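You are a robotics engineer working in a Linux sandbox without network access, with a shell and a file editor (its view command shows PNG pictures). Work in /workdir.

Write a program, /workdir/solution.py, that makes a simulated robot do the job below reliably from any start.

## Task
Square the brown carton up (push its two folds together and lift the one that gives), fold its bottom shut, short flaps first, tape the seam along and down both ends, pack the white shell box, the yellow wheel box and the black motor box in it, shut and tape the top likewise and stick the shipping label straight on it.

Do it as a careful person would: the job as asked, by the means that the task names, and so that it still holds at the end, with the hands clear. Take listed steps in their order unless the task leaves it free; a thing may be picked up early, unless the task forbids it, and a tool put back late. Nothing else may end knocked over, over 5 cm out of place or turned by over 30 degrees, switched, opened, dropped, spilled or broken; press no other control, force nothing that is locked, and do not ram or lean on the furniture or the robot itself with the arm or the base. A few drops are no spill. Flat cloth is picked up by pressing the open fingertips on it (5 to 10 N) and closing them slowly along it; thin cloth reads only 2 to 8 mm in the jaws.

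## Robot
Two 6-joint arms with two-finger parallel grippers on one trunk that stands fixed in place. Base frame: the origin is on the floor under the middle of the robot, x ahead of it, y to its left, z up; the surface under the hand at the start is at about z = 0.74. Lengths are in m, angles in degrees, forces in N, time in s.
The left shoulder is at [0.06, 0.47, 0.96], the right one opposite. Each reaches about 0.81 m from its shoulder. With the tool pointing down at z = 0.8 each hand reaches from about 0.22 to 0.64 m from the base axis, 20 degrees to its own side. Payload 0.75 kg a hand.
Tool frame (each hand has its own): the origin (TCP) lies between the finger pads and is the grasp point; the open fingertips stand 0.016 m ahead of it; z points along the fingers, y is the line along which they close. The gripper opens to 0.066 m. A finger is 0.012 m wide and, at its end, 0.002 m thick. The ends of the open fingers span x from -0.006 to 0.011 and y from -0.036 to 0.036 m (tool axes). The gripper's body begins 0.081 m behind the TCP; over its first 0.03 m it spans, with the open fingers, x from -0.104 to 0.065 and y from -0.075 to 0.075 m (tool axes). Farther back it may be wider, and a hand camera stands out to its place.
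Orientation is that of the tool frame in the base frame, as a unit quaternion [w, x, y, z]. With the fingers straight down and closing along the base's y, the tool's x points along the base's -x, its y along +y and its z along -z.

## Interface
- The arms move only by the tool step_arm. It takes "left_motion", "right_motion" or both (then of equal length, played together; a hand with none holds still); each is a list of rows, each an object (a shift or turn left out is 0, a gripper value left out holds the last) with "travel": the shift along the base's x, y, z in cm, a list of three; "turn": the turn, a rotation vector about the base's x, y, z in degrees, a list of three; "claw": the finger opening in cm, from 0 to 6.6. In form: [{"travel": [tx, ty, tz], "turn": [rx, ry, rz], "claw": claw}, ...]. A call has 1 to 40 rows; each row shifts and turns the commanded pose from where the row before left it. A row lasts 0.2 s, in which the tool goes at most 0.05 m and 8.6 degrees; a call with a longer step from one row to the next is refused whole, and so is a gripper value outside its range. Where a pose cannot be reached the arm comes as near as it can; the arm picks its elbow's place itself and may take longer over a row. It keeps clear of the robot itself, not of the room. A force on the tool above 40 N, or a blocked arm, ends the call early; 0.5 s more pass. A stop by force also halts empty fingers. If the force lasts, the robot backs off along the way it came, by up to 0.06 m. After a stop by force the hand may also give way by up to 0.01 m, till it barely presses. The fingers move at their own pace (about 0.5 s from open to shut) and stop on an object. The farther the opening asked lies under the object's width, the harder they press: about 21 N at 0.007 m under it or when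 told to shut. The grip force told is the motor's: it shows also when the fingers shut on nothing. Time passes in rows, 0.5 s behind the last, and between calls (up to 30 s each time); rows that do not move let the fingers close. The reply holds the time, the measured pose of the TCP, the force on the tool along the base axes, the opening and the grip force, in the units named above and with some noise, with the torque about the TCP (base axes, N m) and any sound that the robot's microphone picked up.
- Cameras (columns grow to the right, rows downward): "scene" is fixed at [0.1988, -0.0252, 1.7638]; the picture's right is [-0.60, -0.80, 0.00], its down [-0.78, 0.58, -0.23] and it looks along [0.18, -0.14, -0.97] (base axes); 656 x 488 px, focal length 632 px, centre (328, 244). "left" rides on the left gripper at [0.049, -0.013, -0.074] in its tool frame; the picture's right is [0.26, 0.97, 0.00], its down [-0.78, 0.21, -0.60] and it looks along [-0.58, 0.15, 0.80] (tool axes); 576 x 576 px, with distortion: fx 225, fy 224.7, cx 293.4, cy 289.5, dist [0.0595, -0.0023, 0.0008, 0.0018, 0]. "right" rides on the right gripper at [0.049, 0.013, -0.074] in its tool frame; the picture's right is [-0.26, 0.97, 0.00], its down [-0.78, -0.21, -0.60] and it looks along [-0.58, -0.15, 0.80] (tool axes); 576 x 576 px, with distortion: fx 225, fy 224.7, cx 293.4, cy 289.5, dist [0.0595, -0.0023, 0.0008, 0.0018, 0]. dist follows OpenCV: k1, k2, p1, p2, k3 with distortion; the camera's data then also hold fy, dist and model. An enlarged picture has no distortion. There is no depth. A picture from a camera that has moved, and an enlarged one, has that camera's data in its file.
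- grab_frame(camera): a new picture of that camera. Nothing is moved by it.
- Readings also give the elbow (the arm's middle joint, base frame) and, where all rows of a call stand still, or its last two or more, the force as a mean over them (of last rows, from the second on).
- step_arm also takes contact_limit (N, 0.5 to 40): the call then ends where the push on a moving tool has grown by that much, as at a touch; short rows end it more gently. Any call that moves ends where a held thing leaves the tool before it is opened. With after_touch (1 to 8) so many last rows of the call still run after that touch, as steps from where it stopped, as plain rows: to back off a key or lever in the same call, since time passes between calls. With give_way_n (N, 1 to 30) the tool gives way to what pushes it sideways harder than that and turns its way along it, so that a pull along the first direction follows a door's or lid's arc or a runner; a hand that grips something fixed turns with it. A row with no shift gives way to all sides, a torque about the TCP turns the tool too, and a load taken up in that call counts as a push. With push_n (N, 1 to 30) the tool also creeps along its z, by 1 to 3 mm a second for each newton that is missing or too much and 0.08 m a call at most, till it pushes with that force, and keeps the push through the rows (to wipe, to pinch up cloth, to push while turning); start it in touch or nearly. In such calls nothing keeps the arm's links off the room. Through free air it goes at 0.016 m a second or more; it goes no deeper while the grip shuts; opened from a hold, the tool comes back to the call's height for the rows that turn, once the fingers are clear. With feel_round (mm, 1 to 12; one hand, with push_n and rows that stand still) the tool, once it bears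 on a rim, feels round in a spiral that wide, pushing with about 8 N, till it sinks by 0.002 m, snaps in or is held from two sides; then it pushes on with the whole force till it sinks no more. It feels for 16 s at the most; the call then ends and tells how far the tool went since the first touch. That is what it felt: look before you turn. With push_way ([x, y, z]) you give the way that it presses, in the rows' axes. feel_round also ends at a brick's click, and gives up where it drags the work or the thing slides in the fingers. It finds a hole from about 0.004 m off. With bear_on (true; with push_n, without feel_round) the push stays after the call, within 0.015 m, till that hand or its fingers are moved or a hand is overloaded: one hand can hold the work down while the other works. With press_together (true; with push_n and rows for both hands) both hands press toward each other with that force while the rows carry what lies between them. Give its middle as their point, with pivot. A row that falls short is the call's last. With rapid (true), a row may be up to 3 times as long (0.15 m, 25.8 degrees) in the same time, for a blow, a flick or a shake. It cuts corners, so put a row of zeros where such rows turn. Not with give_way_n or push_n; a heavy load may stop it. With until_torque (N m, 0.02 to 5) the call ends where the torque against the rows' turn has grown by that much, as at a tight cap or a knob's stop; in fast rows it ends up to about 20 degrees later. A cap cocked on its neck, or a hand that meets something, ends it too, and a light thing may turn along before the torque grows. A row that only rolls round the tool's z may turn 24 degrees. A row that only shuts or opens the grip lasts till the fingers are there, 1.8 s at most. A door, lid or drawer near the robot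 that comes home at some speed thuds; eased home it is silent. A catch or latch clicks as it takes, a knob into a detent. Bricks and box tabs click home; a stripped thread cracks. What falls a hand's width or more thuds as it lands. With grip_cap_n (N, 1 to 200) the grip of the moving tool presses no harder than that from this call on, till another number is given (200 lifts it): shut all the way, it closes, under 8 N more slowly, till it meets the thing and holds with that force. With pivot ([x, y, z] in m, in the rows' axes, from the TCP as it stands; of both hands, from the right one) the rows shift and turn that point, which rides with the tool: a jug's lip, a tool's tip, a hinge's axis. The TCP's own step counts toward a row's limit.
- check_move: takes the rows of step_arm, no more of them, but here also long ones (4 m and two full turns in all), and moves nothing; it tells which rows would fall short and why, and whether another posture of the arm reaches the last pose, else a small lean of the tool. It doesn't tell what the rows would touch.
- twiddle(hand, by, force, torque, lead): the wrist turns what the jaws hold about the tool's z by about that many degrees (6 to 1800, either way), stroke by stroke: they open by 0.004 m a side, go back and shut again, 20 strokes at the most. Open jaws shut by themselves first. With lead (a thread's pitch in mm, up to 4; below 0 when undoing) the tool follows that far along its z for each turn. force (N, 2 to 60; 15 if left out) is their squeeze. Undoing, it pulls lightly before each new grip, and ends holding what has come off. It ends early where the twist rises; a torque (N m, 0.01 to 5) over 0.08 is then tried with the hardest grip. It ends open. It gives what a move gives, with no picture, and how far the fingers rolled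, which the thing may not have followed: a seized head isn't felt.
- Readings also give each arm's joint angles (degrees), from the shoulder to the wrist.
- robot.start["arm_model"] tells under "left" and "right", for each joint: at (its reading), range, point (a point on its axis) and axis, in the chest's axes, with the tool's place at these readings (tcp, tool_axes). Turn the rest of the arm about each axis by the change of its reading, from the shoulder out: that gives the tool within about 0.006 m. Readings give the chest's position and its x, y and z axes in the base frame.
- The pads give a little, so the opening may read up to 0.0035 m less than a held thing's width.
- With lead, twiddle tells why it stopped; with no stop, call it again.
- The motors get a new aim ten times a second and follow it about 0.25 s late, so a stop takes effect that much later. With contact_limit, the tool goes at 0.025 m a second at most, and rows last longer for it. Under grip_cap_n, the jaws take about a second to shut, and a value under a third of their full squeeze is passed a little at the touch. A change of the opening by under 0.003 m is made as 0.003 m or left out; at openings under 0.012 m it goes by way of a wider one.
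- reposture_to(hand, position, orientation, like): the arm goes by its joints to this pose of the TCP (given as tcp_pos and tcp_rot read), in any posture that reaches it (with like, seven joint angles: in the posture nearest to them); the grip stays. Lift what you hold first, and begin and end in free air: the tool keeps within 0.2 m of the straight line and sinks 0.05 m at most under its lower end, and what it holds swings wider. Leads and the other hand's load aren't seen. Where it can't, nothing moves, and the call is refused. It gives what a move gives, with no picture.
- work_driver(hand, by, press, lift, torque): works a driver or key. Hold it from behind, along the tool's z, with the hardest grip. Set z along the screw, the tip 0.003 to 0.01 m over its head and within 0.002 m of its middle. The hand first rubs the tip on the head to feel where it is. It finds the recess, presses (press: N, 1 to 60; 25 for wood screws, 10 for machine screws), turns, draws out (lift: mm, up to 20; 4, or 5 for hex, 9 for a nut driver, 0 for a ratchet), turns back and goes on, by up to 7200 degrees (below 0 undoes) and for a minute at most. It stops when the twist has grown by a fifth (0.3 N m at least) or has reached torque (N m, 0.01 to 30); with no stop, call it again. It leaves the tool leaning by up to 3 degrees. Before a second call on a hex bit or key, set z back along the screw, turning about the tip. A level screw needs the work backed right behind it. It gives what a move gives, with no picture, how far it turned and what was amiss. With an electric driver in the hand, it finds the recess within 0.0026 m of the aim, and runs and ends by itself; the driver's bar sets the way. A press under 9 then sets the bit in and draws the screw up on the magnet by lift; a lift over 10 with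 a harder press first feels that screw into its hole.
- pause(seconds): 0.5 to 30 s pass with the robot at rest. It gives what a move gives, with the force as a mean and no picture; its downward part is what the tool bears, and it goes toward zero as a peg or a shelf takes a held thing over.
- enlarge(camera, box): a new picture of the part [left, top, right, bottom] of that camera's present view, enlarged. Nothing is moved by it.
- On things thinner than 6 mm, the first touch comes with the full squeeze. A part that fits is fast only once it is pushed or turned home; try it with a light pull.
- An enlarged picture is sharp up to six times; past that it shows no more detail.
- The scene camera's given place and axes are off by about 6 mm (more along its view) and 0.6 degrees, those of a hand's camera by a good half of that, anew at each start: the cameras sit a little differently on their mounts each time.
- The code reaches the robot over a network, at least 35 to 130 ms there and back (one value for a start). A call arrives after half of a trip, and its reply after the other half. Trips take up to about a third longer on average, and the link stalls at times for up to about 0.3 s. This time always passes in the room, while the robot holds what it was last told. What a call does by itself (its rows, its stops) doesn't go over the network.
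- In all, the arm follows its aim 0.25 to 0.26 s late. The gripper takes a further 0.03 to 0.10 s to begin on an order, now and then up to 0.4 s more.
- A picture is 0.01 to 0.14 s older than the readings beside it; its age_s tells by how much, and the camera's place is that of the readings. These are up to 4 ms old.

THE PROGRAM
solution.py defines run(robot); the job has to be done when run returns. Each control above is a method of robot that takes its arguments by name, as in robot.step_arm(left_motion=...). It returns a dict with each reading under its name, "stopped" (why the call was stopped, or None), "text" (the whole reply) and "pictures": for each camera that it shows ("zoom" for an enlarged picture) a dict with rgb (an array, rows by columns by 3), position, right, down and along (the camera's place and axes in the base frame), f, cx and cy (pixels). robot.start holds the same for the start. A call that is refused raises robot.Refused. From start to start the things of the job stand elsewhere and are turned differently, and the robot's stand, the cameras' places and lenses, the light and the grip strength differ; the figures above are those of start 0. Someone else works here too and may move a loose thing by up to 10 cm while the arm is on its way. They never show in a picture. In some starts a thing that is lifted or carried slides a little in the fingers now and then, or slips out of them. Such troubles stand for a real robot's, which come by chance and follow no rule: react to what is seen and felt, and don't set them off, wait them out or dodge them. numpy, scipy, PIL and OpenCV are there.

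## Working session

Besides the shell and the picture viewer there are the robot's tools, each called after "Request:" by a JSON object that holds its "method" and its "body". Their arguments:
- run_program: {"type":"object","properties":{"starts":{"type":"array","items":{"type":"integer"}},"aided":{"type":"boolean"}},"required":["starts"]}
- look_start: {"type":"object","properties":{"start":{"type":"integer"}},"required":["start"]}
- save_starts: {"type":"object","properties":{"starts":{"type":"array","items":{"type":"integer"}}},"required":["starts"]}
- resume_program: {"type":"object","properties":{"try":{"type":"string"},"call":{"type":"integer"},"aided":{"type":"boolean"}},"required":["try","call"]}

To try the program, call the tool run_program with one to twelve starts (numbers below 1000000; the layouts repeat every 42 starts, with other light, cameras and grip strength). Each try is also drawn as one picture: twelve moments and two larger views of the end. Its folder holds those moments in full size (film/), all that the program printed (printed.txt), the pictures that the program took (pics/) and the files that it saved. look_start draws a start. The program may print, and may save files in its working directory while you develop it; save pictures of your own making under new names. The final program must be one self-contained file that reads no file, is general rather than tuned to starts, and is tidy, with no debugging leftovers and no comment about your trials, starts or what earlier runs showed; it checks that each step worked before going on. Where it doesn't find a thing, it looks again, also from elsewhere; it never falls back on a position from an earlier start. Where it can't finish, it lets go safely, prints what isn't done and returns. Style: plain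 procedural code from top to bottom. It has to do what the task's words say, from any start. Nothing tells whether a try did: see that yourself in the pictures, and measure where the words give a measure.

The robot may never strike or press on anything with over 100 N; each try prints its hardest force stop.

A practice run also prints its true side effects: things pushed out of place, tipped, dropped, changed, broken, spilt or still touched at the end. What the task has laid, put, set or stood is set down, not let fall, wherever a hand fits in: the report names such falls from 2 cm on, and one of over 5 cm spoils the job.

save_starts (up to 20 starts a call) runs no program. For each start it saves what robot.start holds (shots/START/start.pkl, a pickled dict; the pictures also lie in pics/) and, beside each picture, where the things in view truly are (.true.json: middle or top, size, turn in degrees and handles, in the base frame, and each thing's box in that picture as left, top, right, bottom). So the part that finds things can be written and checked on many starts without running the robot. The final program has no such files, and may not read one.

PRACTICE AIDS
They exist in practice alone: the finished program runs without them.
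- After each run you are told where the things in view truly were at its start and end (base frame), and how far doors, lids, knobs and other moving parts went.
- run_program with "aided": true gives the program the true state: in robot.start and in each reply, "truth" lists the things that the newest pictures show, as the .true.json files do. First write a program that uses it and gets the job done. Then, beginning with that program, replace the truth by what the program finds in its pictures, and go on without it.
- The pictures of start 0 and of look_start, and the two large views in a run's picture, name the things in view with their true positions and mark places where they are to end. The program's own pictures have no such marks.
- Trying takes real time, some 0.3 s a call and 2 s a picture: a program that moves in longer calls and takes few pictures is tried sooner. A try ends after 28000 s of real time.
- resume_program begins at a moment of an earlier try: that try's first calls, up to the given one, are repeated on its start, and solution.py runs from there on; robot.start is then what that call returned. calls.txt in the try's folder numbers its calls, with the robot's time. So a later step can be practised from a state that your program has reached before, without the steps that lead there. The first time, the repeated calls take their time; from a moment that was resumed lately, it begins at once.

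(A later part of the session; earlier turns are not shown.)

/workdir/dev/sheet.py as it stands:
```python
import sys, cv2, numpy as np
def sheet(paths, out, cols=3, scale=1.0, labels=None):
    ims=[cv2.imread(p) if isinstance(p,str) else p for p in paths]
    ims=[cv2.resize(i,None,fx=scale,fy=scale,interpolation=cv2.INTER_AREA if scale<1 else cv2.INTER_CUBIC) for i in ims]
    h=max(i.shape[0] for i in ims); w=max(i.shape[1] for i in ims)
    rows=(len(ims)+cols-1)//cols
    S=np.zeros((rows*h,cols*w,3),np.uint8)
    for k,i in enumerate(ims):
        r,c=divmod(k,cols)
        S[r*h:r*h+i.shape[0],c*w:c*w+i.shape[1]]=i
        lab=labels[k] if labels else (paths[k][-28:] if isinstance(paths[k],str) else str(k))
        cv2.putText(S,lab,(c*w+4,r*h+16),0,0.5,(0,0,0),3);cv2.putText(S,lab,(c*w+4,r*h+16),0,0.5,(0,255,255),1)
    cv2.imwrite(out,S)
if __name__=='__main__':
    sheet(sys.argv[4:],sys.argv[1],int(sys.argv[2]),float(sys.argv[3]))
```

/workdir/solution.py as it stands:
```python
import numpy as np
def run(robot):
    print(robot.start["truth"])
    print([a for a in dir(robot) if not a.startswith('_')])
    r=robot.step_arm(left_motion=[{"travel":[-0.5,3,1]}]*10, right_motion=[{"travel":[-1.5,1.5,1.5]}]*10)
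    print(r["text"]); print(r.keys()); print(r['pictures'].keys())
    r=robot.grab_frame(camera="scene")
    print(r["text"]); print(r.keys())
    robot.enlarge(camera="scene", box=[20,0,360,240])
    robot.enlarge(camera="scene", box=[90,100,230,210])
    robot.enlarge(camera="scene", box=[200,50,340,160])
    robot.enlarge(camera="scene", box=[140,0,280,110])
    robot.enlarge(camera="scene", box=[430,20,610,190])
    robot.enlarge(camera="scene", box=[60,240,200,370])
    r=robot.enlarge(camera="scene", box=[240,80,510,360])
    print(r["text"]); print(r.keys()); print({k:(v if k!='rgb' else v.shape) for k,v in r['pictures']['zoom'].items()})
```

```bash
cd /workdir; ls -R runs/004_start0; cat runs/004_start0/calls.txt; python3 dev/sheet.py dev/out/a.png 3 1 runs/004_start0/pics/*.png
```

```text
runs/004_start0:
calls.txt
film
film.png
pics
printed.txt
solution.py

runs/004_start0/film:
00_0s.png
01_0s.png
02_0s.png
03_3s.png
04_3s.png
05_3s.png
06_3s.png
07_3s.png
08_3s.png
09_3s.png
10_3s.png
11_3s.png

runs/004_start0/pics:
000_left.json
000_left.png
000_right.json
000_right.png
000_scene.json
000_scene.png
002_scene.json
002_scene.png
003_zoom.json
003_zoom.png
004_zoom.json
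004_zoom.png
005_zoom.json
005_zoom.png
006_zoom.json
006_zoom.png
007_zoom.json
007_zoom.png
008_zoom.json
008_zoom.png
009_zoom.json
009_zoom.png
1 2.6 s step_arm
2 2.7 s grab_frame
3 2.8 s enlarge
4 2.9 s enlarge
5 2.9 s enlarge
6 3.0 s enlarge
7 3.1 s enlarge
8 3.2 s enlarge
9 3.3 s enlarge
```

View /workdir/dev/out/a.png

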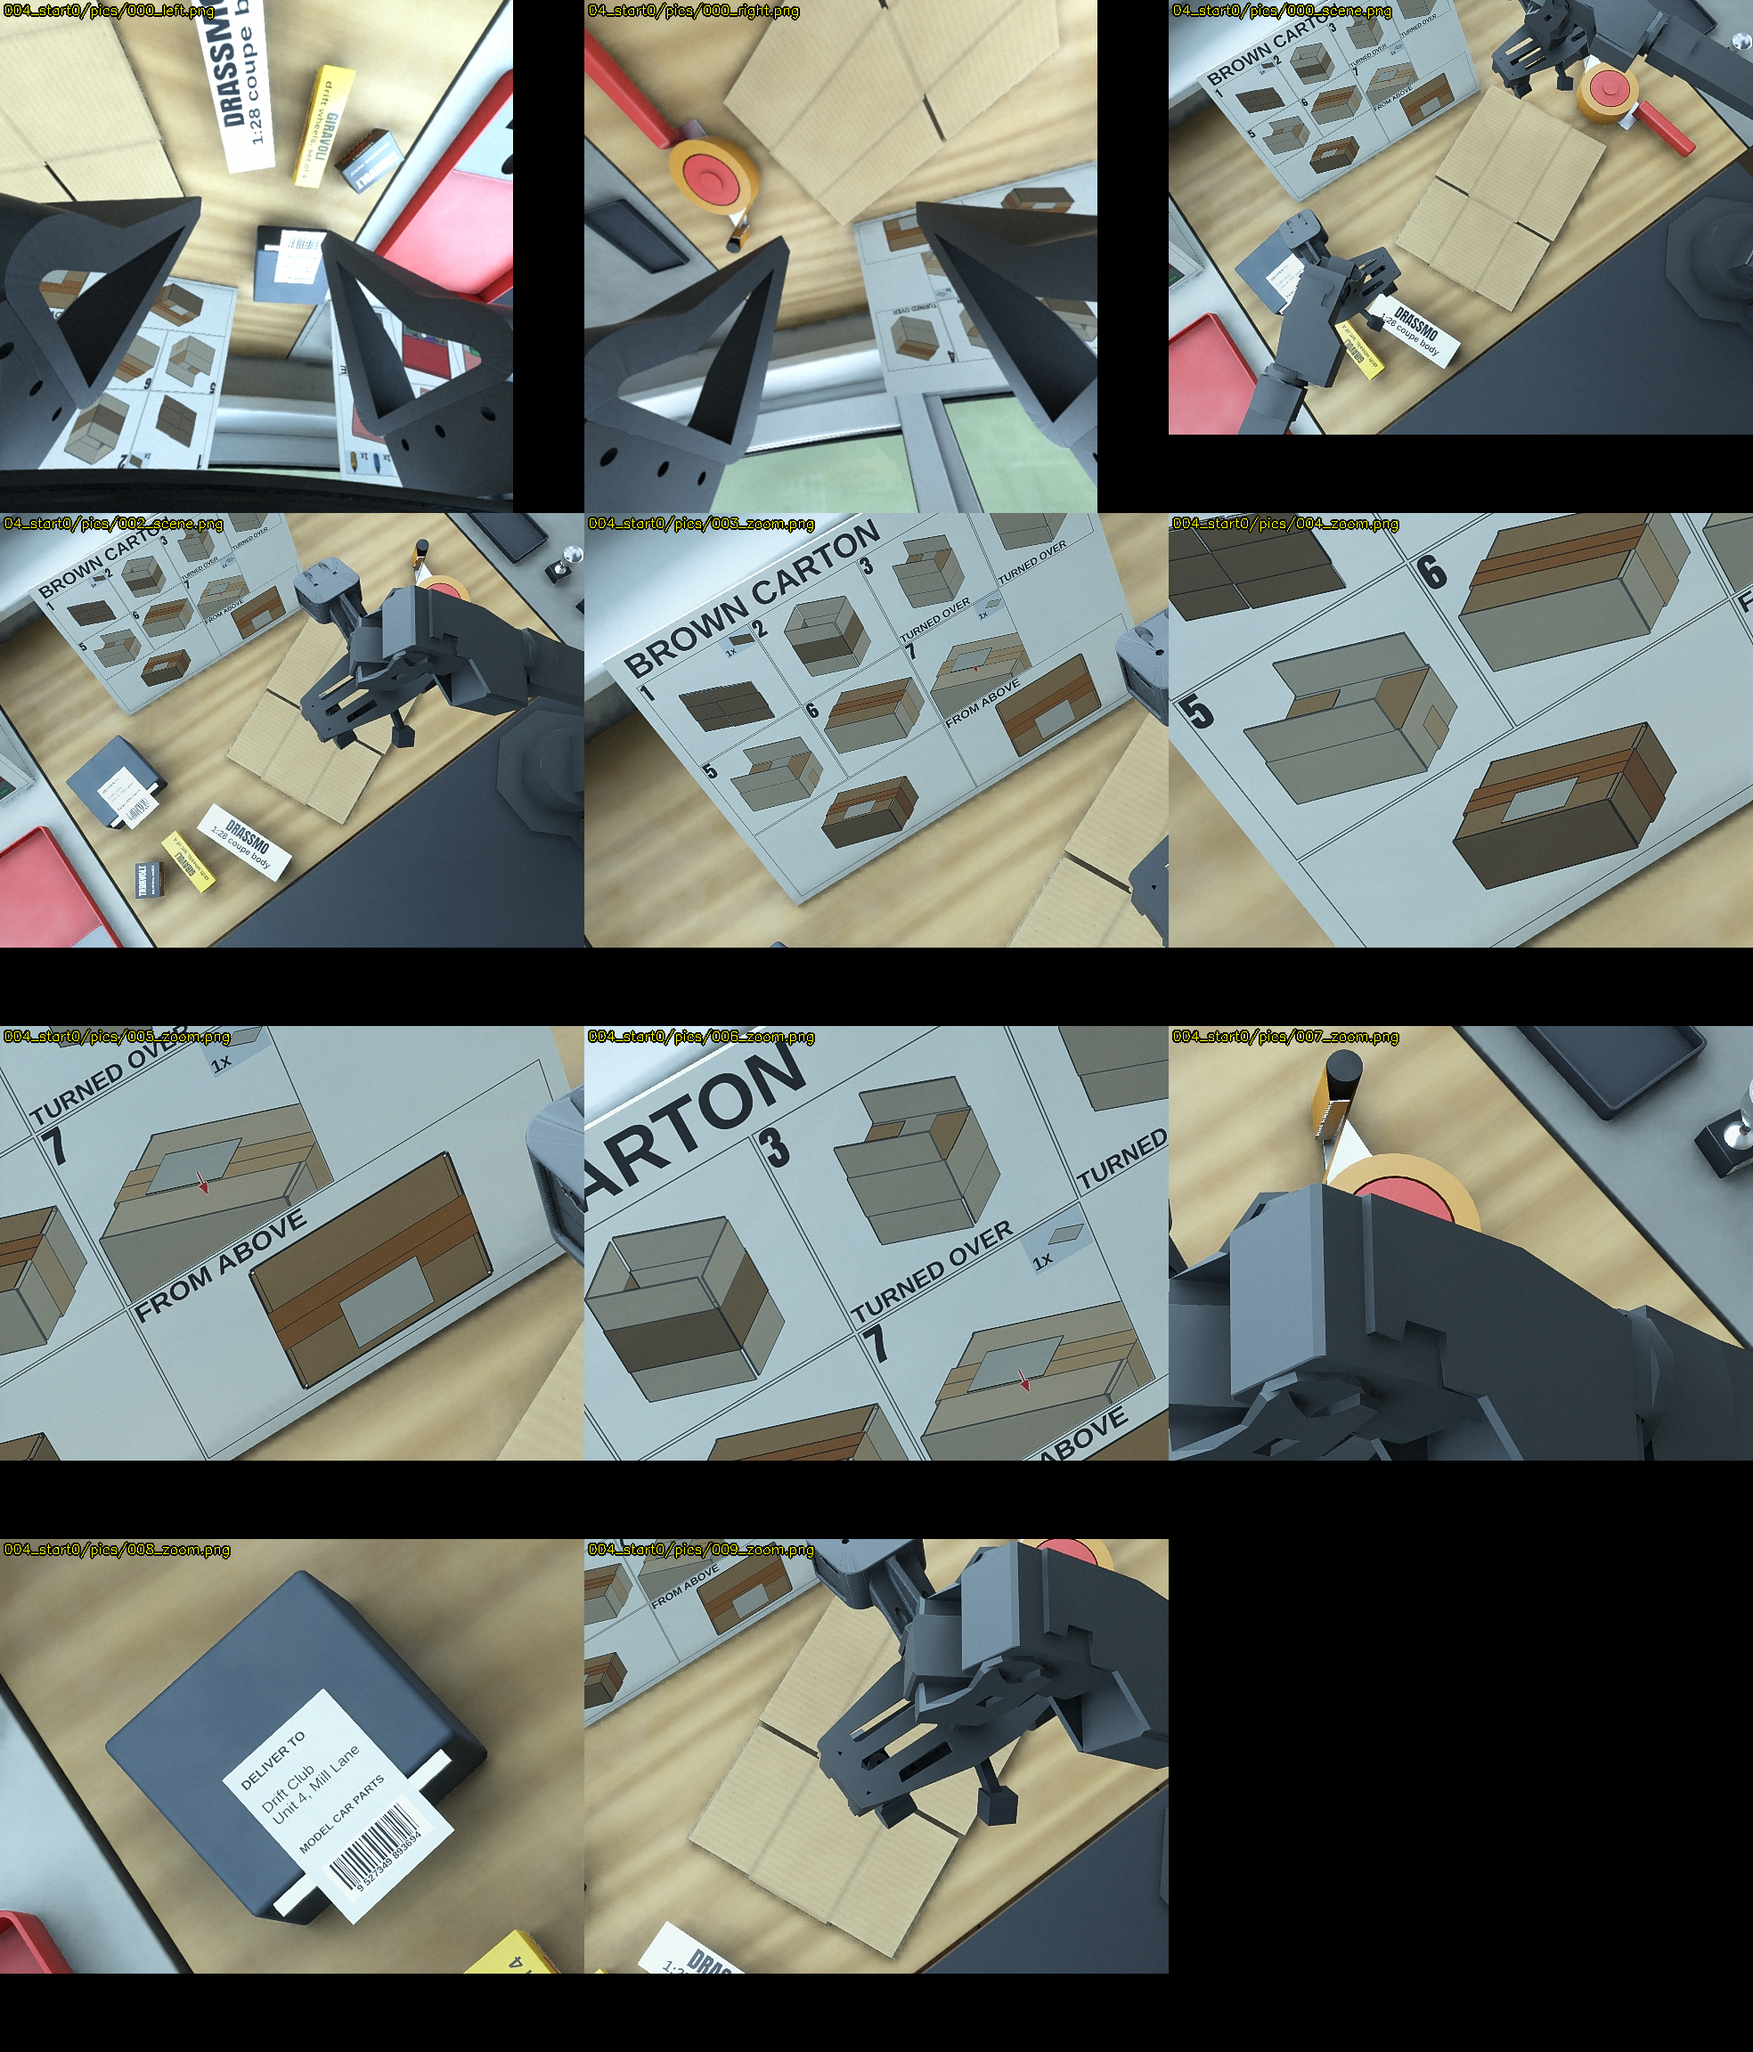

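View /workdir/runs/004_start0/film.png

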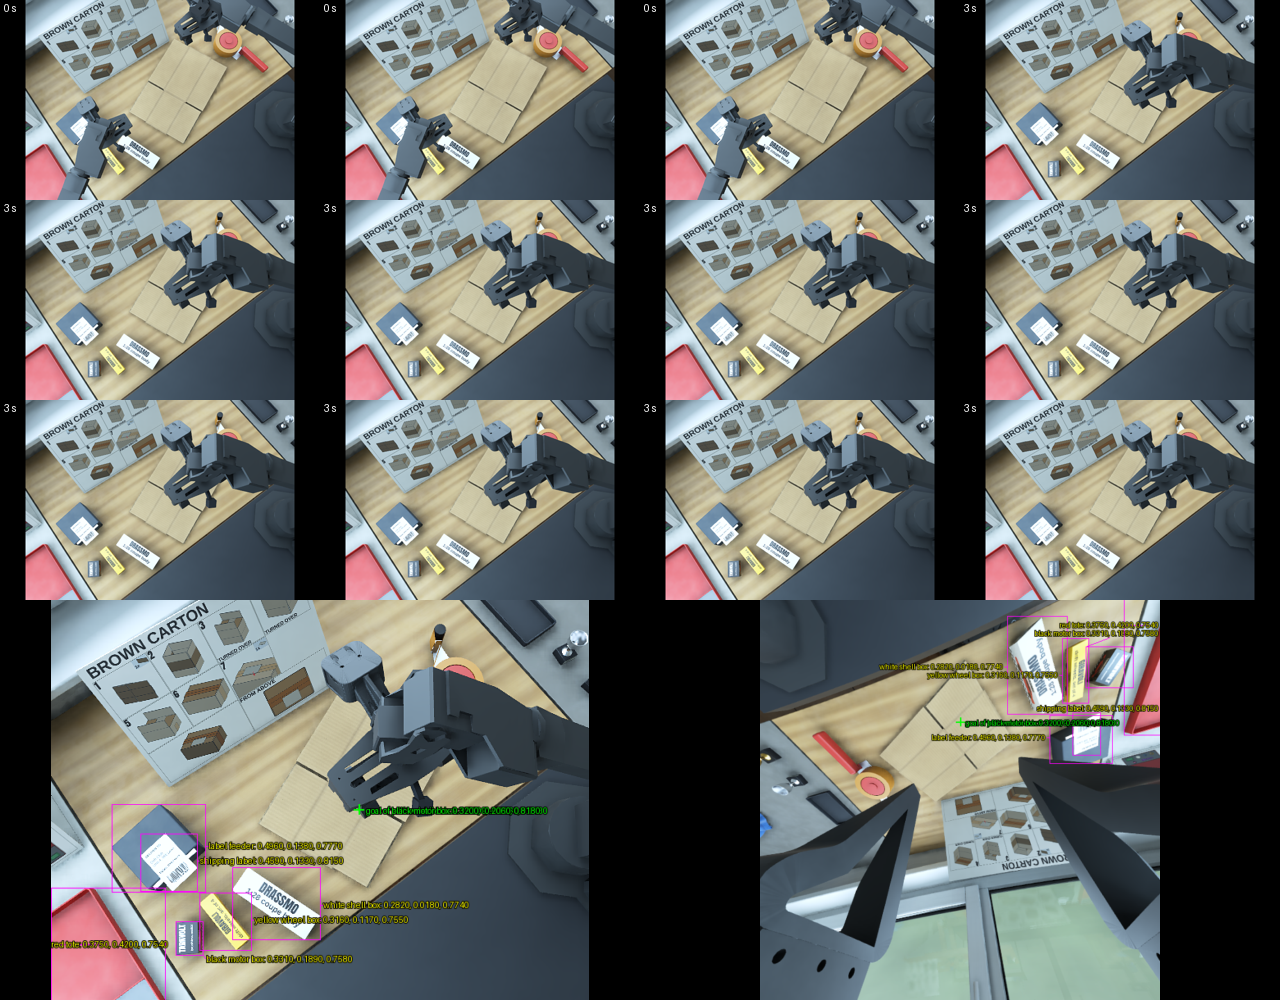

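```bash
cd /workdir; cat > dev/core.py <<'E'
import math
import numpy as np
import cv2
from scipy.spatial.transform import Rotation

HANDS = ("left", "right")
UP = np.array([0.0, 0.0, 1.0])
S = {}  # the robot, its last readings and the poses that it was last told


def unit(v):
    v = np.asarray(v, float)
    return v / np.linalg.norm(v)


def rot(axis, degrees):
    return Rotation.from_rotvec(unit(axis) * math.radians(degrees)).as_matrix()


def rotvec(R):
    return np.degrees(Rotation.from_matrix(R).as_rotvec())


def from_rotvec(v):
    return Rotation.from_rotvec(np.radians(v)).as_matrix()


def tool_axes(z, y):
    """Tool orientation with the fingers along z, closing along y as nearly as may be."""
    z = unit(z)
    y = unit(np.asarray(y, float) - z * np.dot(y, z))
    return np.column_stack([np.cross(y, z), y, z])


DOWN = tool_axes([0, 0, -1], [0, 1, 0])


def note(reply):
    if "left_tcp_pos" in reply:
        S["last"] = reply
    if "truth" in reply:
        S["truth"] = reply["truth"]
    return reply


def pose(hand):
    w, x, y, z = S["last"][hand + "_tcp_rot"]
    return np.array(S["last"][hand + "_tcp_pos"]), Rotation.from_quat([x, y, z, w]).as_matrix()


def force(hand):
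    return np.array(S["last"][hand + "_ft_force"])


def opening(hand):
    return S["last"][hand + "_opening"]


def joints(hand):
    return np.array(S["last"][hand + "_joint angles"])


def begin(robot):
    S.clear()
    S["robot"] = robot
    note(robot.start)
    S["aim"] = {h: pose(h) for h in HANDS}


def rows_for(start, way, counts):
    rows = []
    p, R = start
    for (q, Q), n in zip(way, counts):
        travel = [float(v) for v in (q - p) * 100 / n]
        turn = [float(v) for v in rotvec(Q @ R.T) / n]
        rows += [{"travel": travel, "turn": turn} for _ in range(n)]
        p, R = q, Q
    return rows


def follow(ways, speed=0.2, spin=40.0, claw=None, **options):
    """Leads the hands through lists of poses of equal length, played together."""
    hands = list(ways)
    ways = {h: [(np.asarray(p, float), R) for p, R in ways[h]] for h in hands}
    counts = []
    for k in range(len(ways[hands[0]])):
        n = 1
        for h in hands:
            p, R = ways[h][k - 1] if k else S["aim"][h]
            q, Q = ways[h][k]
            n = max(n, math.ceil(np.linalg.norm(q - p) / (0.2 * speed) - 1e-6),
                    math.ceil(np.linalg.norm(rotvec(Q @ R.T)) / (0.2 * spin) - 1e-6))
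        counts.append(n)
    rows = {h: rows_for(S["aim"][h], ways[h], counts) for h in hands}
    for h, width in (claw or {}).items():
        rows[h][0]["claw"] = width * 100
    for first in range(0, sum(counts), 40):
        reply = note(S["robot"].step_arm(**{h + "_motion": rows[h][first:first + 40] for h in hands}, **options))
        if reply["stopped"]:
            for h in hands:
                S["aim"][h] = pose(h)
            return reply["stopped"]
    for h in hands:
        S["aim"][h] = ways[h][-1]
    return None


def go(hand, p=None, R=None, claw=None, **options):
    p = S["aim"][hand][0] if p is None else p
    R = S["aim"][hand][1] if R is None else R
    return follow({hand: [(p, R)]}, claw=None if claw is None else {hand: claw}, **options)


def shift(hand, by, **options):
    return go(hand, S["aim"][hand][0] + np.asarray(by, float), **options)


def grip(hand, width, **options):
    note(S["robot"].step_arm(**{hand + "_motion": [{"claw": width * 100}, {}, {}]}, **options))
    return opening(hand)


def picture(camera):
    return note(S["robot"].grab_frame(camera=camera))["pictures"][camera]


def project(pic, points):
    d = np.asarray(points, float) - pic["position"]
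    depth = np.maximum(d @ pic["along"], 1e-3)
    x, y = d @ pic["right"] / depth, d @ pic["down"] / depth
    if "dist" in pic:
        k1, k2, p1, p2, k3 = pic["dist"]
        r2 = np.minimum(x * x + y * y, 8.0)
        s = 1 + r2 * (k1 + r2 * (k2 + r2 * k3))
        x, y = (x * s + 2 * p1 * x * y + p2 * (r2 + 2 * x * x), y * s + p1 * (r2 + 2 * y * y) + 2 * p2 * x * y)
    return np.stack([pic["cx"] + pic["f"] * x, pic["cy"] + pic.get("fy", pic["f"]) * y], -1)


def rays(pic, pixels):
    pixels = np.asarray(pixels, float)
    u = (pixels[..., 0] - pic["cx"]) / pic["f"]
    v = (pixels[..., 1] - pic["cy"]) / pic.get("fy", pic["f"])
    x, y = u, v
    if "dist" in pic:
        k1, k2, p1, p2, k3 = pic["dist"]
        for _ in range(12):
            r2 = x * x + y * y
            s = 1 + r2 * (k1 + r2 * (k2 + r2 * k3))
            x, y = ((u - 2 * p1 * x * y - p2 * (r2 + 2 * x * x)) / s, (v - p1 * (r2 + 2 * y * y) - 2 * p2 * x * y) / s)
    return x[..., None] * pic["right"] + y[..., None] * pic["down"] + pic["along"]


def on_level(pic, pixels, z):
    d = rays(pic, pixels)
    return pic["position"] + d * ((z - pic["position"][2]) / d[..., 2])[..., None]
E
cat > dev/dbg.py <<'E'

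np.set_printoptions(precision=3, suppress=True, linewidth=200)
CAM_IN_TOOL = {"left": (np.array([0.049, -0.013, -0.074]), np.array([[0.26, 0.97, 0], [-0.78, 0.21, -0.6], [-0.58, 0.15, 0.8]])),
               "right": (np.array([0.049, 0.013, -0.074]), np.array([[-0.26, 0.97, 0], [-0.78, -0.21, -0.6], [-0.58, -0.15, 0.8]]))}


def dbg_cam(camera):
    if camera == "scene":
        if "scene_cam" not in S:
            pics = S["robot"].start.get("pictures", {})
            S["scene_cam"] = pics["scene"] if "scene" in pics else picture("scene")
        return S["scene_cam"], (656, 488)
    p, R = pose(camera)
    c, A = CAM_IN_TOOL[camera]
    return dict(position=p + R @ c, right=R @ A[0], down=R @ A[1], along=R @ A[2], f=225., cx=293., cy=289., dist=[.0595, -.0023, 0, 0, 0]), (576, 576)


def zoom_at(camera, point, size):
    pic, (w, h) = dbg_cam(camera)
    c = project(pic, point)
    half = size / 2 * pic["f"] / np.dot(np.asarray(point) - pic["position"], pic["along"])
    hx, hy = min(half * w / h, w / 2), min(half, h / 2)
    c = np.clip(c, [hx, hy], [w - hx, h - hy])
    box = [int(c[0] - hx), int(c[1] - hy), int(c[0] + hx), int(c[1] + hy)]
    return note(S["robot"].enlarge(camera=camera, box=box))["pictures"]["zoom"]


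def T(name):
    for t in S.get("truth", []):
        if t["name"] == name:
            S.setdefault("seen", {})[name] = t
            return t
    return S.get("seen", {}).get(name)


def show(tag="", hands=HANDS):
    out = "%-14s t=%.1f" % (tag, S["last"]["t"])
    for h in hands:
        p, R = pose(h)
        a, A = S["aim"][h]
        out += " | %s p=%s e=%s r=%s F=%s o=%.4f" % (h[0], p, np.round((p - a) * 1000).astype(int), np.round(rotvec(R @ A.T), 1), np.round(force(h), 1), opening(h))
    print(out, S["last"]["stopped"] or "")


def carton_state(tag=""):
    out = []
    for t in S.get("truth", []):
        n = t["name"]
        if n == "brown carton":
            out.insert(0, "c=%s yaw=%s tilt=%s" % (t["centre"], t["yaw"], t["tilt"]))
        elif n.startswith("brown carton") and "now" in t:
            w = n.split()[2:]
            out.append("%s=%d" % ("".join(x[0] for x in w[:2]) if w[1] != "wall" else w[0][0] + "W", t["now"]))
    print("   ", tag, " ".join(out[:1] + sorted(out[1:])))
E
cat > dev/mk.sh <<'E'
#!/bin/bash
# usage: mk.sh parts...   -> solution.py
cd /workdir; out=solution.py; : > $out
for p in "$@"; do cat dev/$p.py >> $out; echo >> $out; done
python3 -c "import ast;ast.parse(open('/workdir/solution.py').read())"
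E
chmod +x dev/mk.sh
cat > dev/x.py <<'E'
def run(robot):
    import os,time
    print(os.getcwd(), os.path.exists('/workdir/dev'))
    begin(robot)
    g=np.array(T("red tape gun")["centre"])
    head=g+[0.12,0.0,0]
    follow({"left":[([0.3,0.35,1.05],DOWN)],"right":[([0.3,-0.25,1.0],DOWN)]}); show()
    zoom_at("scene",g,0.33); zoom_at("scene",head,0.13)
    go("right",head+[-0.03,0,0.13],rot([0,1,0],25)@DOWN); show()
    zoom_at("right",head,0.15)
    go("right",head+[0.0,0.07,0.06],rot([0,0,1],-90)@rot([0,1,0],-15)@DOWN); show()
    zoom_at("right",head,0.15)
    go("right",head+[0.0,0.0,0.16],DOWN); show()
    go("right",head+[0.0,-0.07,0.06],rot([0,0,1],90)@rot([0,1,0],-15)@DOWN); show()
    zoom_at("right",head,0.15)
    go("right",head+[0.0,0.0,0.16],DOWN); show()
    go("right",g+[-0.05,0.10,0.06],rot([0,0,1],-90)@rot([0,1,0],-15)@DOWN); show()
    zoom_at("right",g+[-0.05,0,0],0.25)
    go("right",g+[-0.05,0.0,0.16],DOWN); show()
    go("right",g+[-0.05,-0.12,0.06],rot([0,0,1],90)@rot([0,1,0],-15)@DOWN); show()
    zoom_at("right",g+[-0.05,0,0],0.25)
    go("right",g+[-0.05,0.0,0.2],DOWN); show()
    zoom_at("right",g+[0,0,0],0.35)
E
dev/mk.sh core dbg x
```

```text
(no output)
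```

Request:
{"method": "run_program", "body": {"starts": [0], "aided": true}}

```text
start 0: the program ran to its end; ended at 30 s after 18 calls; force stops 0; side effects: none; picture: runs/005_start0/film.png
truly, at the start (base frame, m): brown carton middle [0.361, -0.189, 0.742], turned -67.0 degrees; white shell box middle [0.282, 0.018, 0.774], turned -160.0 degrees; brown carton inside top [0.32, -0.206, 0.818], turned -67.0 degrees; yellow wheel box middle [0.316, 0.117, 0.755], turned 4.0 degrees; black motor box middle [0.331, 0.189, 0.758], turned -32.0 degrees; shipping label middle [0.459, 0.133, 0.815], turned -82.0 degrees; label feeder middle [0.496, 0.138, 0.777], turned -82.0 degrees; brown carton left top flap middle [0.426, -0.123, 0.748], turned to 0.0 degrees (shut 90.0, open 0.0); brown carton back wall middle [0.42, -0.327, 0.751], turned to 178.0 degrees (shut 90.0, open 0.0); brown carton left wall middle [0.348, -0.156, 0.748], turned to 2.0 degrees (shut 90.0, open 0.0); brown carton back top flap middle [0.502, -0.292, 0.751], turned to 0.0 degrees (shut 90.0, open 0.0); brown carton back bottom flap middle [0.338, -0.361, 0.751], turned to 0.0 degrees (shut 90.0, open 0.0); brown carton front top flap middle [0.443, -0.154, 0.742], turned to 0.0 degrees (shut 90.0, open 0.0); brown carton left bottom flap middle [0.269, -0.19, 0.748], turned to 0.0 degrees (shut 90.0, open 0.0); red tape gun middle [0.389, -0.549, 0.769], turned 7.0 degrees; brown carton front bottom flap middle [0.28, -0.223, 0.742], turned to 0.0 degrees (shut 90.0, open 0.0)
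truly, at the end (base frame, m): brown carton middle [0.361, -0.189, 0.742], turned -67.0 degrees; white shell box middle [0.282, 0.018, 0.774], turned -160.0 degrees; brown carton inside top [0.32, -0.206, 0.818], turned -67.0 degrees; yellow wheel box middle [0.316, 0.117, 0.755], turned 4.0 degrees; black motor box middle [0.331, 0.189, 0.758], turned -32.0 degrees; shipping label middle [0.459, 0.133, 0.815], turned -82.0 degrees; red tape gun middle [0.389, -0.549, 0.769], turned 7.0 degrees; brown carton right bottom flap middle [0.355, -0.392, 0.744], turned to -0.0 degrees (shut 90.0, open 0.0); brown carton back bottom flap middle [0.338, -0.361, 0.751], turned to 0.0 degrees (shut 90.0, open 0.0); silver trophy middle [0.345, -0.785, 0.777], turned -99.0 degrees; brown carton right wall middle [0.434, -0.359, 0.744], turned to 2.0 degrees (shut 90.0, open 0.0); gold trophy middle [0.255, -0.785, 0.777], turned -84.0 degrees; red tote middle [0.375, 0.42, 0.754], turned -90.0 degrees; brown carton back wall middle [0.42, -0.327, 0.751], turned to 178.0 degrees (shut 90.0, open 0.0); black prize tray middle [0.485, -0.775, 0.748], turned -90.0 degrees; brown carton back top flap middle [0.502, -0.292, 0.751], turned to 0.0 degrees (shut 90.0, open 0.0)
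truly, parts that move: brown carton left top flap turns from 90 (shut) to 0 (open) degrees: 0 at the start, 0 to 0 on the way, 0 at the end; brown carton back wall turns from 90 (shut) to 0 (open) degrees: 178 at the start, 178 to 178 on the way, 178 at the end; brown carton left wall turns from 90 (shut) to 0 (open) degrees: 2 at the start, 2 to 2 on the way, 2 at the end; brown carton back top flap turns from 90 (shut) to 0 (open) degrees: 0 at the start, 0 to 0 on the way, 0 at the end; brown carton back bottom flap turns from 90 (shut) to 0 (open) degrees: 0 at the start, 0 to 0 on the way, 0 at the end; brown carton front top flap turns from 90 (shut) to 0 (open) degrees: 0 at the start, 0 to 0 on the way, 0 at the end; brown carton left bottom flap turns from 90 (shut) to 0 (open) degrees: 0 at the start, 0 to 0 on the way, 0 at the end; brown carton front bottom flap turns from 90 (shut) to 0 (open) degrees: 0 at the start, 0 to 0 on the way, 0 at the end
/workdir/runs/005_start0 True
               t=2.6 | l p=[0.305 0.345 1.055] e=[ 5 -5  5] r=[-0.5  0.1  0. ] F=[ 5.1 -2.8  2.2] o=0.0661 | r p=[ 0.301 -0.252  0.997] e=[ 2 -2 -3] r=[-0.8  0.6  0. ] F=[5.9 4.5 1.7] o=0.0661 
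               t=5.4 | l p=[0.304 0.347 1.054] e=[ 4 -3  4] r=[-0.5  0.2  0.1] F=[ 3.9 -2.2  0.9] o=0.0661 | r p=[ 0.475 -0.548  0.901] e=[-4  1  2] r=[ 0.5 -0.6 -0.5] F=[-9.4  1.5 -1.9] o=0.0661 
               t=8.7 | l p=[0.303 0.347 1.054] e=[ 4 -3  4] r=[-0.5  0.2  0.1] F=[ 3.3 -2.4  1.2] o=0.0661 | r p=[ 0.508 -0.48   0.834] e=[-1 -1  5] r=[-0.8  0.4  0.2] F=[-0.1 -0.4  2.5] o=0.0661 
               t=11.7 | l p=[0.303 0.347 1.054] e=[ 3 -3  4] r=[-0.5  0.3  0.1] F=[ 2.7 -1.9  0.3] o=0.0661 | r p=[ 0.505 -0.546  0.918] e=[ -4   3 -11] r=[0.5 1.1 0. ] F=[-3.4 -0.5 -3.4] o=0.0661 
               t=14.7 | l p=[0.303 0.347 1.054] e=[ 3 -3  4] r=[-0.5  0.3  0.2] F=[ 3.5 -1.9 -0.5] o=0.0661 | r p=[ 0.503 -0.616  0.832] e=[-6  3  3] r=[1.1 1.5 0. ] F=[-8.6  3.4  0.1] o=0.0661 
               t=17.7 | l p=[0.303 0.347 1.054] e=[ 3 -3  4] r=[-0.5  0.3  0.2] F=[ 2.7 -2.   0.2] o=0.0661 | r p=[ 0.505 -0.549  0.913] e=[ -4   0 -16] r=[1.  1.7 0.1] F=[-1.7  0.4 -3.8] o=0.0661 
               t=20.7 | l p=[0.303 0.348 1.054] e=[ 3 -2  4] r=[-0.5  0.3  0.2] F=[ 2.6 -1.1  0.5] o=0.0661 | r p=[ 0.337 -0.448  0.832] e=[-2  1  3] r=[-1.3  0.9  0.4] F=[ 4.4  1.  -0.2] o=0.0661 
               t=23.9 | l p=[0.302 0.348 1.054] e=[ 3 -2  4] r=[-0.6  0.3  0.2] F=[ 1.8 -0.7  0. ] o=0.0661 | r p=[ 0.336 -0.546  0.929] e=[-3  3  0] r=[ 0.6  0.1 -0.2] F=[-3.7  2.1 -3.5] o=0.0661 
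               t=26.9 | l p=[0.302 0.348 1.055] e=[ 2 -2  5] r=[-0.5  0.2  0.2] F=[ 1.6 -0.7 -1.2] o=0.0661 | r p=[ 0.336 -0.664  0.833] e=[-3  5  4] r=[ 1.5  0.9 -0.1] F=[-4.9  4.5 -0.1] o=0.0661 
               t=29.9 | l p=[0.302 0.348 1.055] e=[ 2 -2  5] r=[-0.5  0.2  0.2] F=[ 2.4 -1.   0. ] o=0.0661 | r p=[ 0.336 -0.549  0.963] e=[-3  0 -6] r=[1.  0.7 0.3] F=[ 0.2  0.3 -3.8] o=0.0661
```

```bash
cd /workdir; python3 dev/sheet.py dev/out/a.png 3 1 runs/005_start0/pics/*zoom.png
```

```text
(no output)
```

View /workdir/dev/out/a.png

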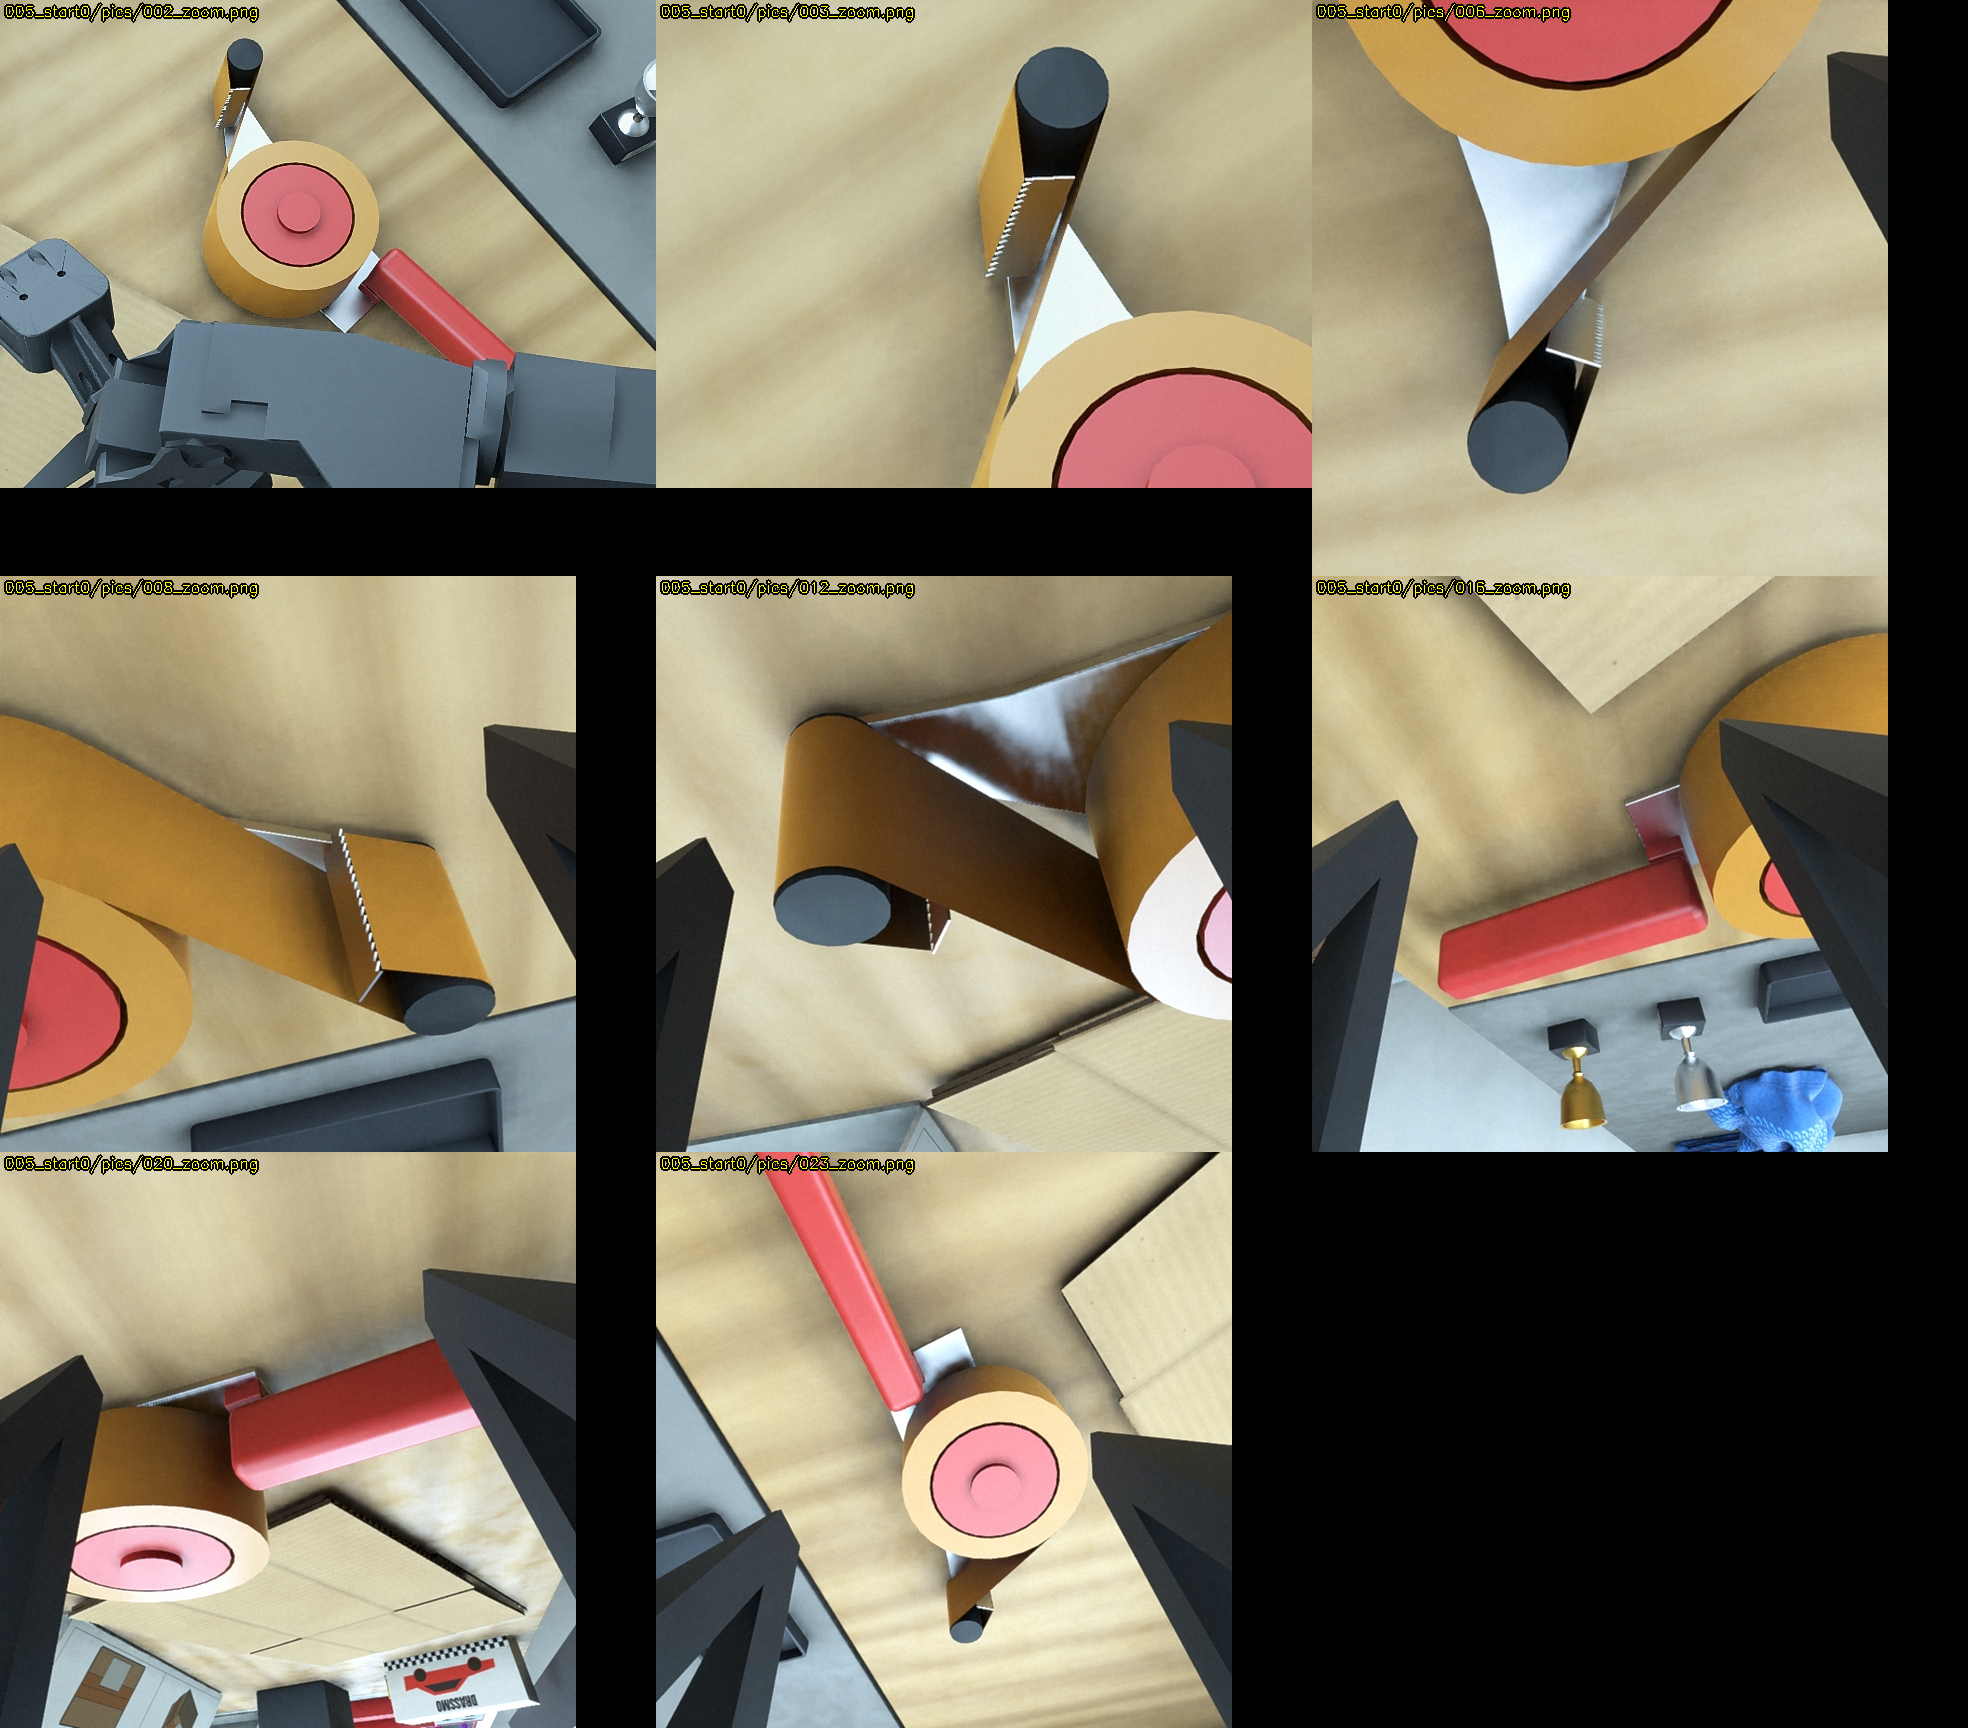

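```bash
cd /workdir; cat > dev/tools.py <<'E'
import sys, json, glob, pickle, os
sys.path.insert(0,'/workdir/dev')
from core import *
from sheet import sheet
np.set_printoptions(precision=4, suppress=True, linewidth=200)
def load(path):
    d=json.load(open(path.replace('.png','.json')))
    pic={k:(np.array(v) if isinstance(v,list) else v) for k,v in d.items()}
    pic['rgb']=cv2.imread(path)[...,::-1].copy()
    return pic
def ortho(pic,x0,x1,y0,y1,z,res=0.001,grid=0.0):
    # up = +x, left = +y
    xs=np.arange(x1,x0,-res); ys=np.arange(y1,y0,-res)
    P=np.stack(np.broadcast_arrays(xs[:,None],ys[None,:],z),-1)
    uv=project(pic,P).astype(np.float32)
    im=cv2.remap(np.ascontiguousarray(pic['rgb'][...,::-1]),uv[...,0]-0.5,uv[...,1]-0.5,cv2.INTER_LINEAR)
    if grid:
        o=im.copy()
        for x in np.arange(np.ceil(x0/grid)*grid,x1,grid):
            r=int(round((x1-x)/res)); cv2.line(o,(0,r),(im.shape[1],r),(255,0,0),1); cv2.putText(im,'%.2f'%x,(2,r-2),0,0.35,(0,0,0),1);cv2.putText(o,'%.2f'%x,(2,r-2),0,0.35,(0,0,0),1)
        for y in np.arange(np.ceil(y0/grid)*grid,y1,grid):
            c=int(round((y1-y)/res)); cv2.line(o,(c,0),(c,im.shape[0]),(255,0,0),1); cv2.putText(im,'%.2f'%y,(c+2,10),0,0.35,(0,0,0),1);cv2.putText(o,'%.2f'%y,(c+2,10),0,0.35,(0,0,0),1)
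        im=cv2.addWeighted(im,0.7,o,0.3,0)
    return im
def truth(s):
    T={}
    for c in ['scene','left','right']:
        for t in json.load(open(f'/workdir/shots/{s}/pics/000_{c}.true.json'))['things']: T[t['name']]=t
    return T
def start(s): return pickle.load(open(f'/workdir/shots/{s}/start.pkl','rb'))
E
cat > dev/t.py <<'E'
from tools import *
a=load('/workdir/runs/005_start0/pics/002_zoom.png'); b=load('/workdir/runs/005_start0/pics/003_zoom.png')
c=load('/workdir/runs/005_start0/pics/000_scene.png')
sheet([ortho(a,0.22,0.58,-0.64,-0.46,0.794,0.0004,0.02),ortho(a,0.22,0.58,-0.64,-0.46,0.743,0.0004,0.02),ortho(c,0.22,0.58,-0.64,-0.46,0.785,0.0004,0.02),ortho(b,0.42,0.58,-0.6,-0.5,0.794,0.0002,0.01)],'/workdir/dev/out/a.png',4)
E
cd dev; python3 t.py
```

```text
(no output)
```

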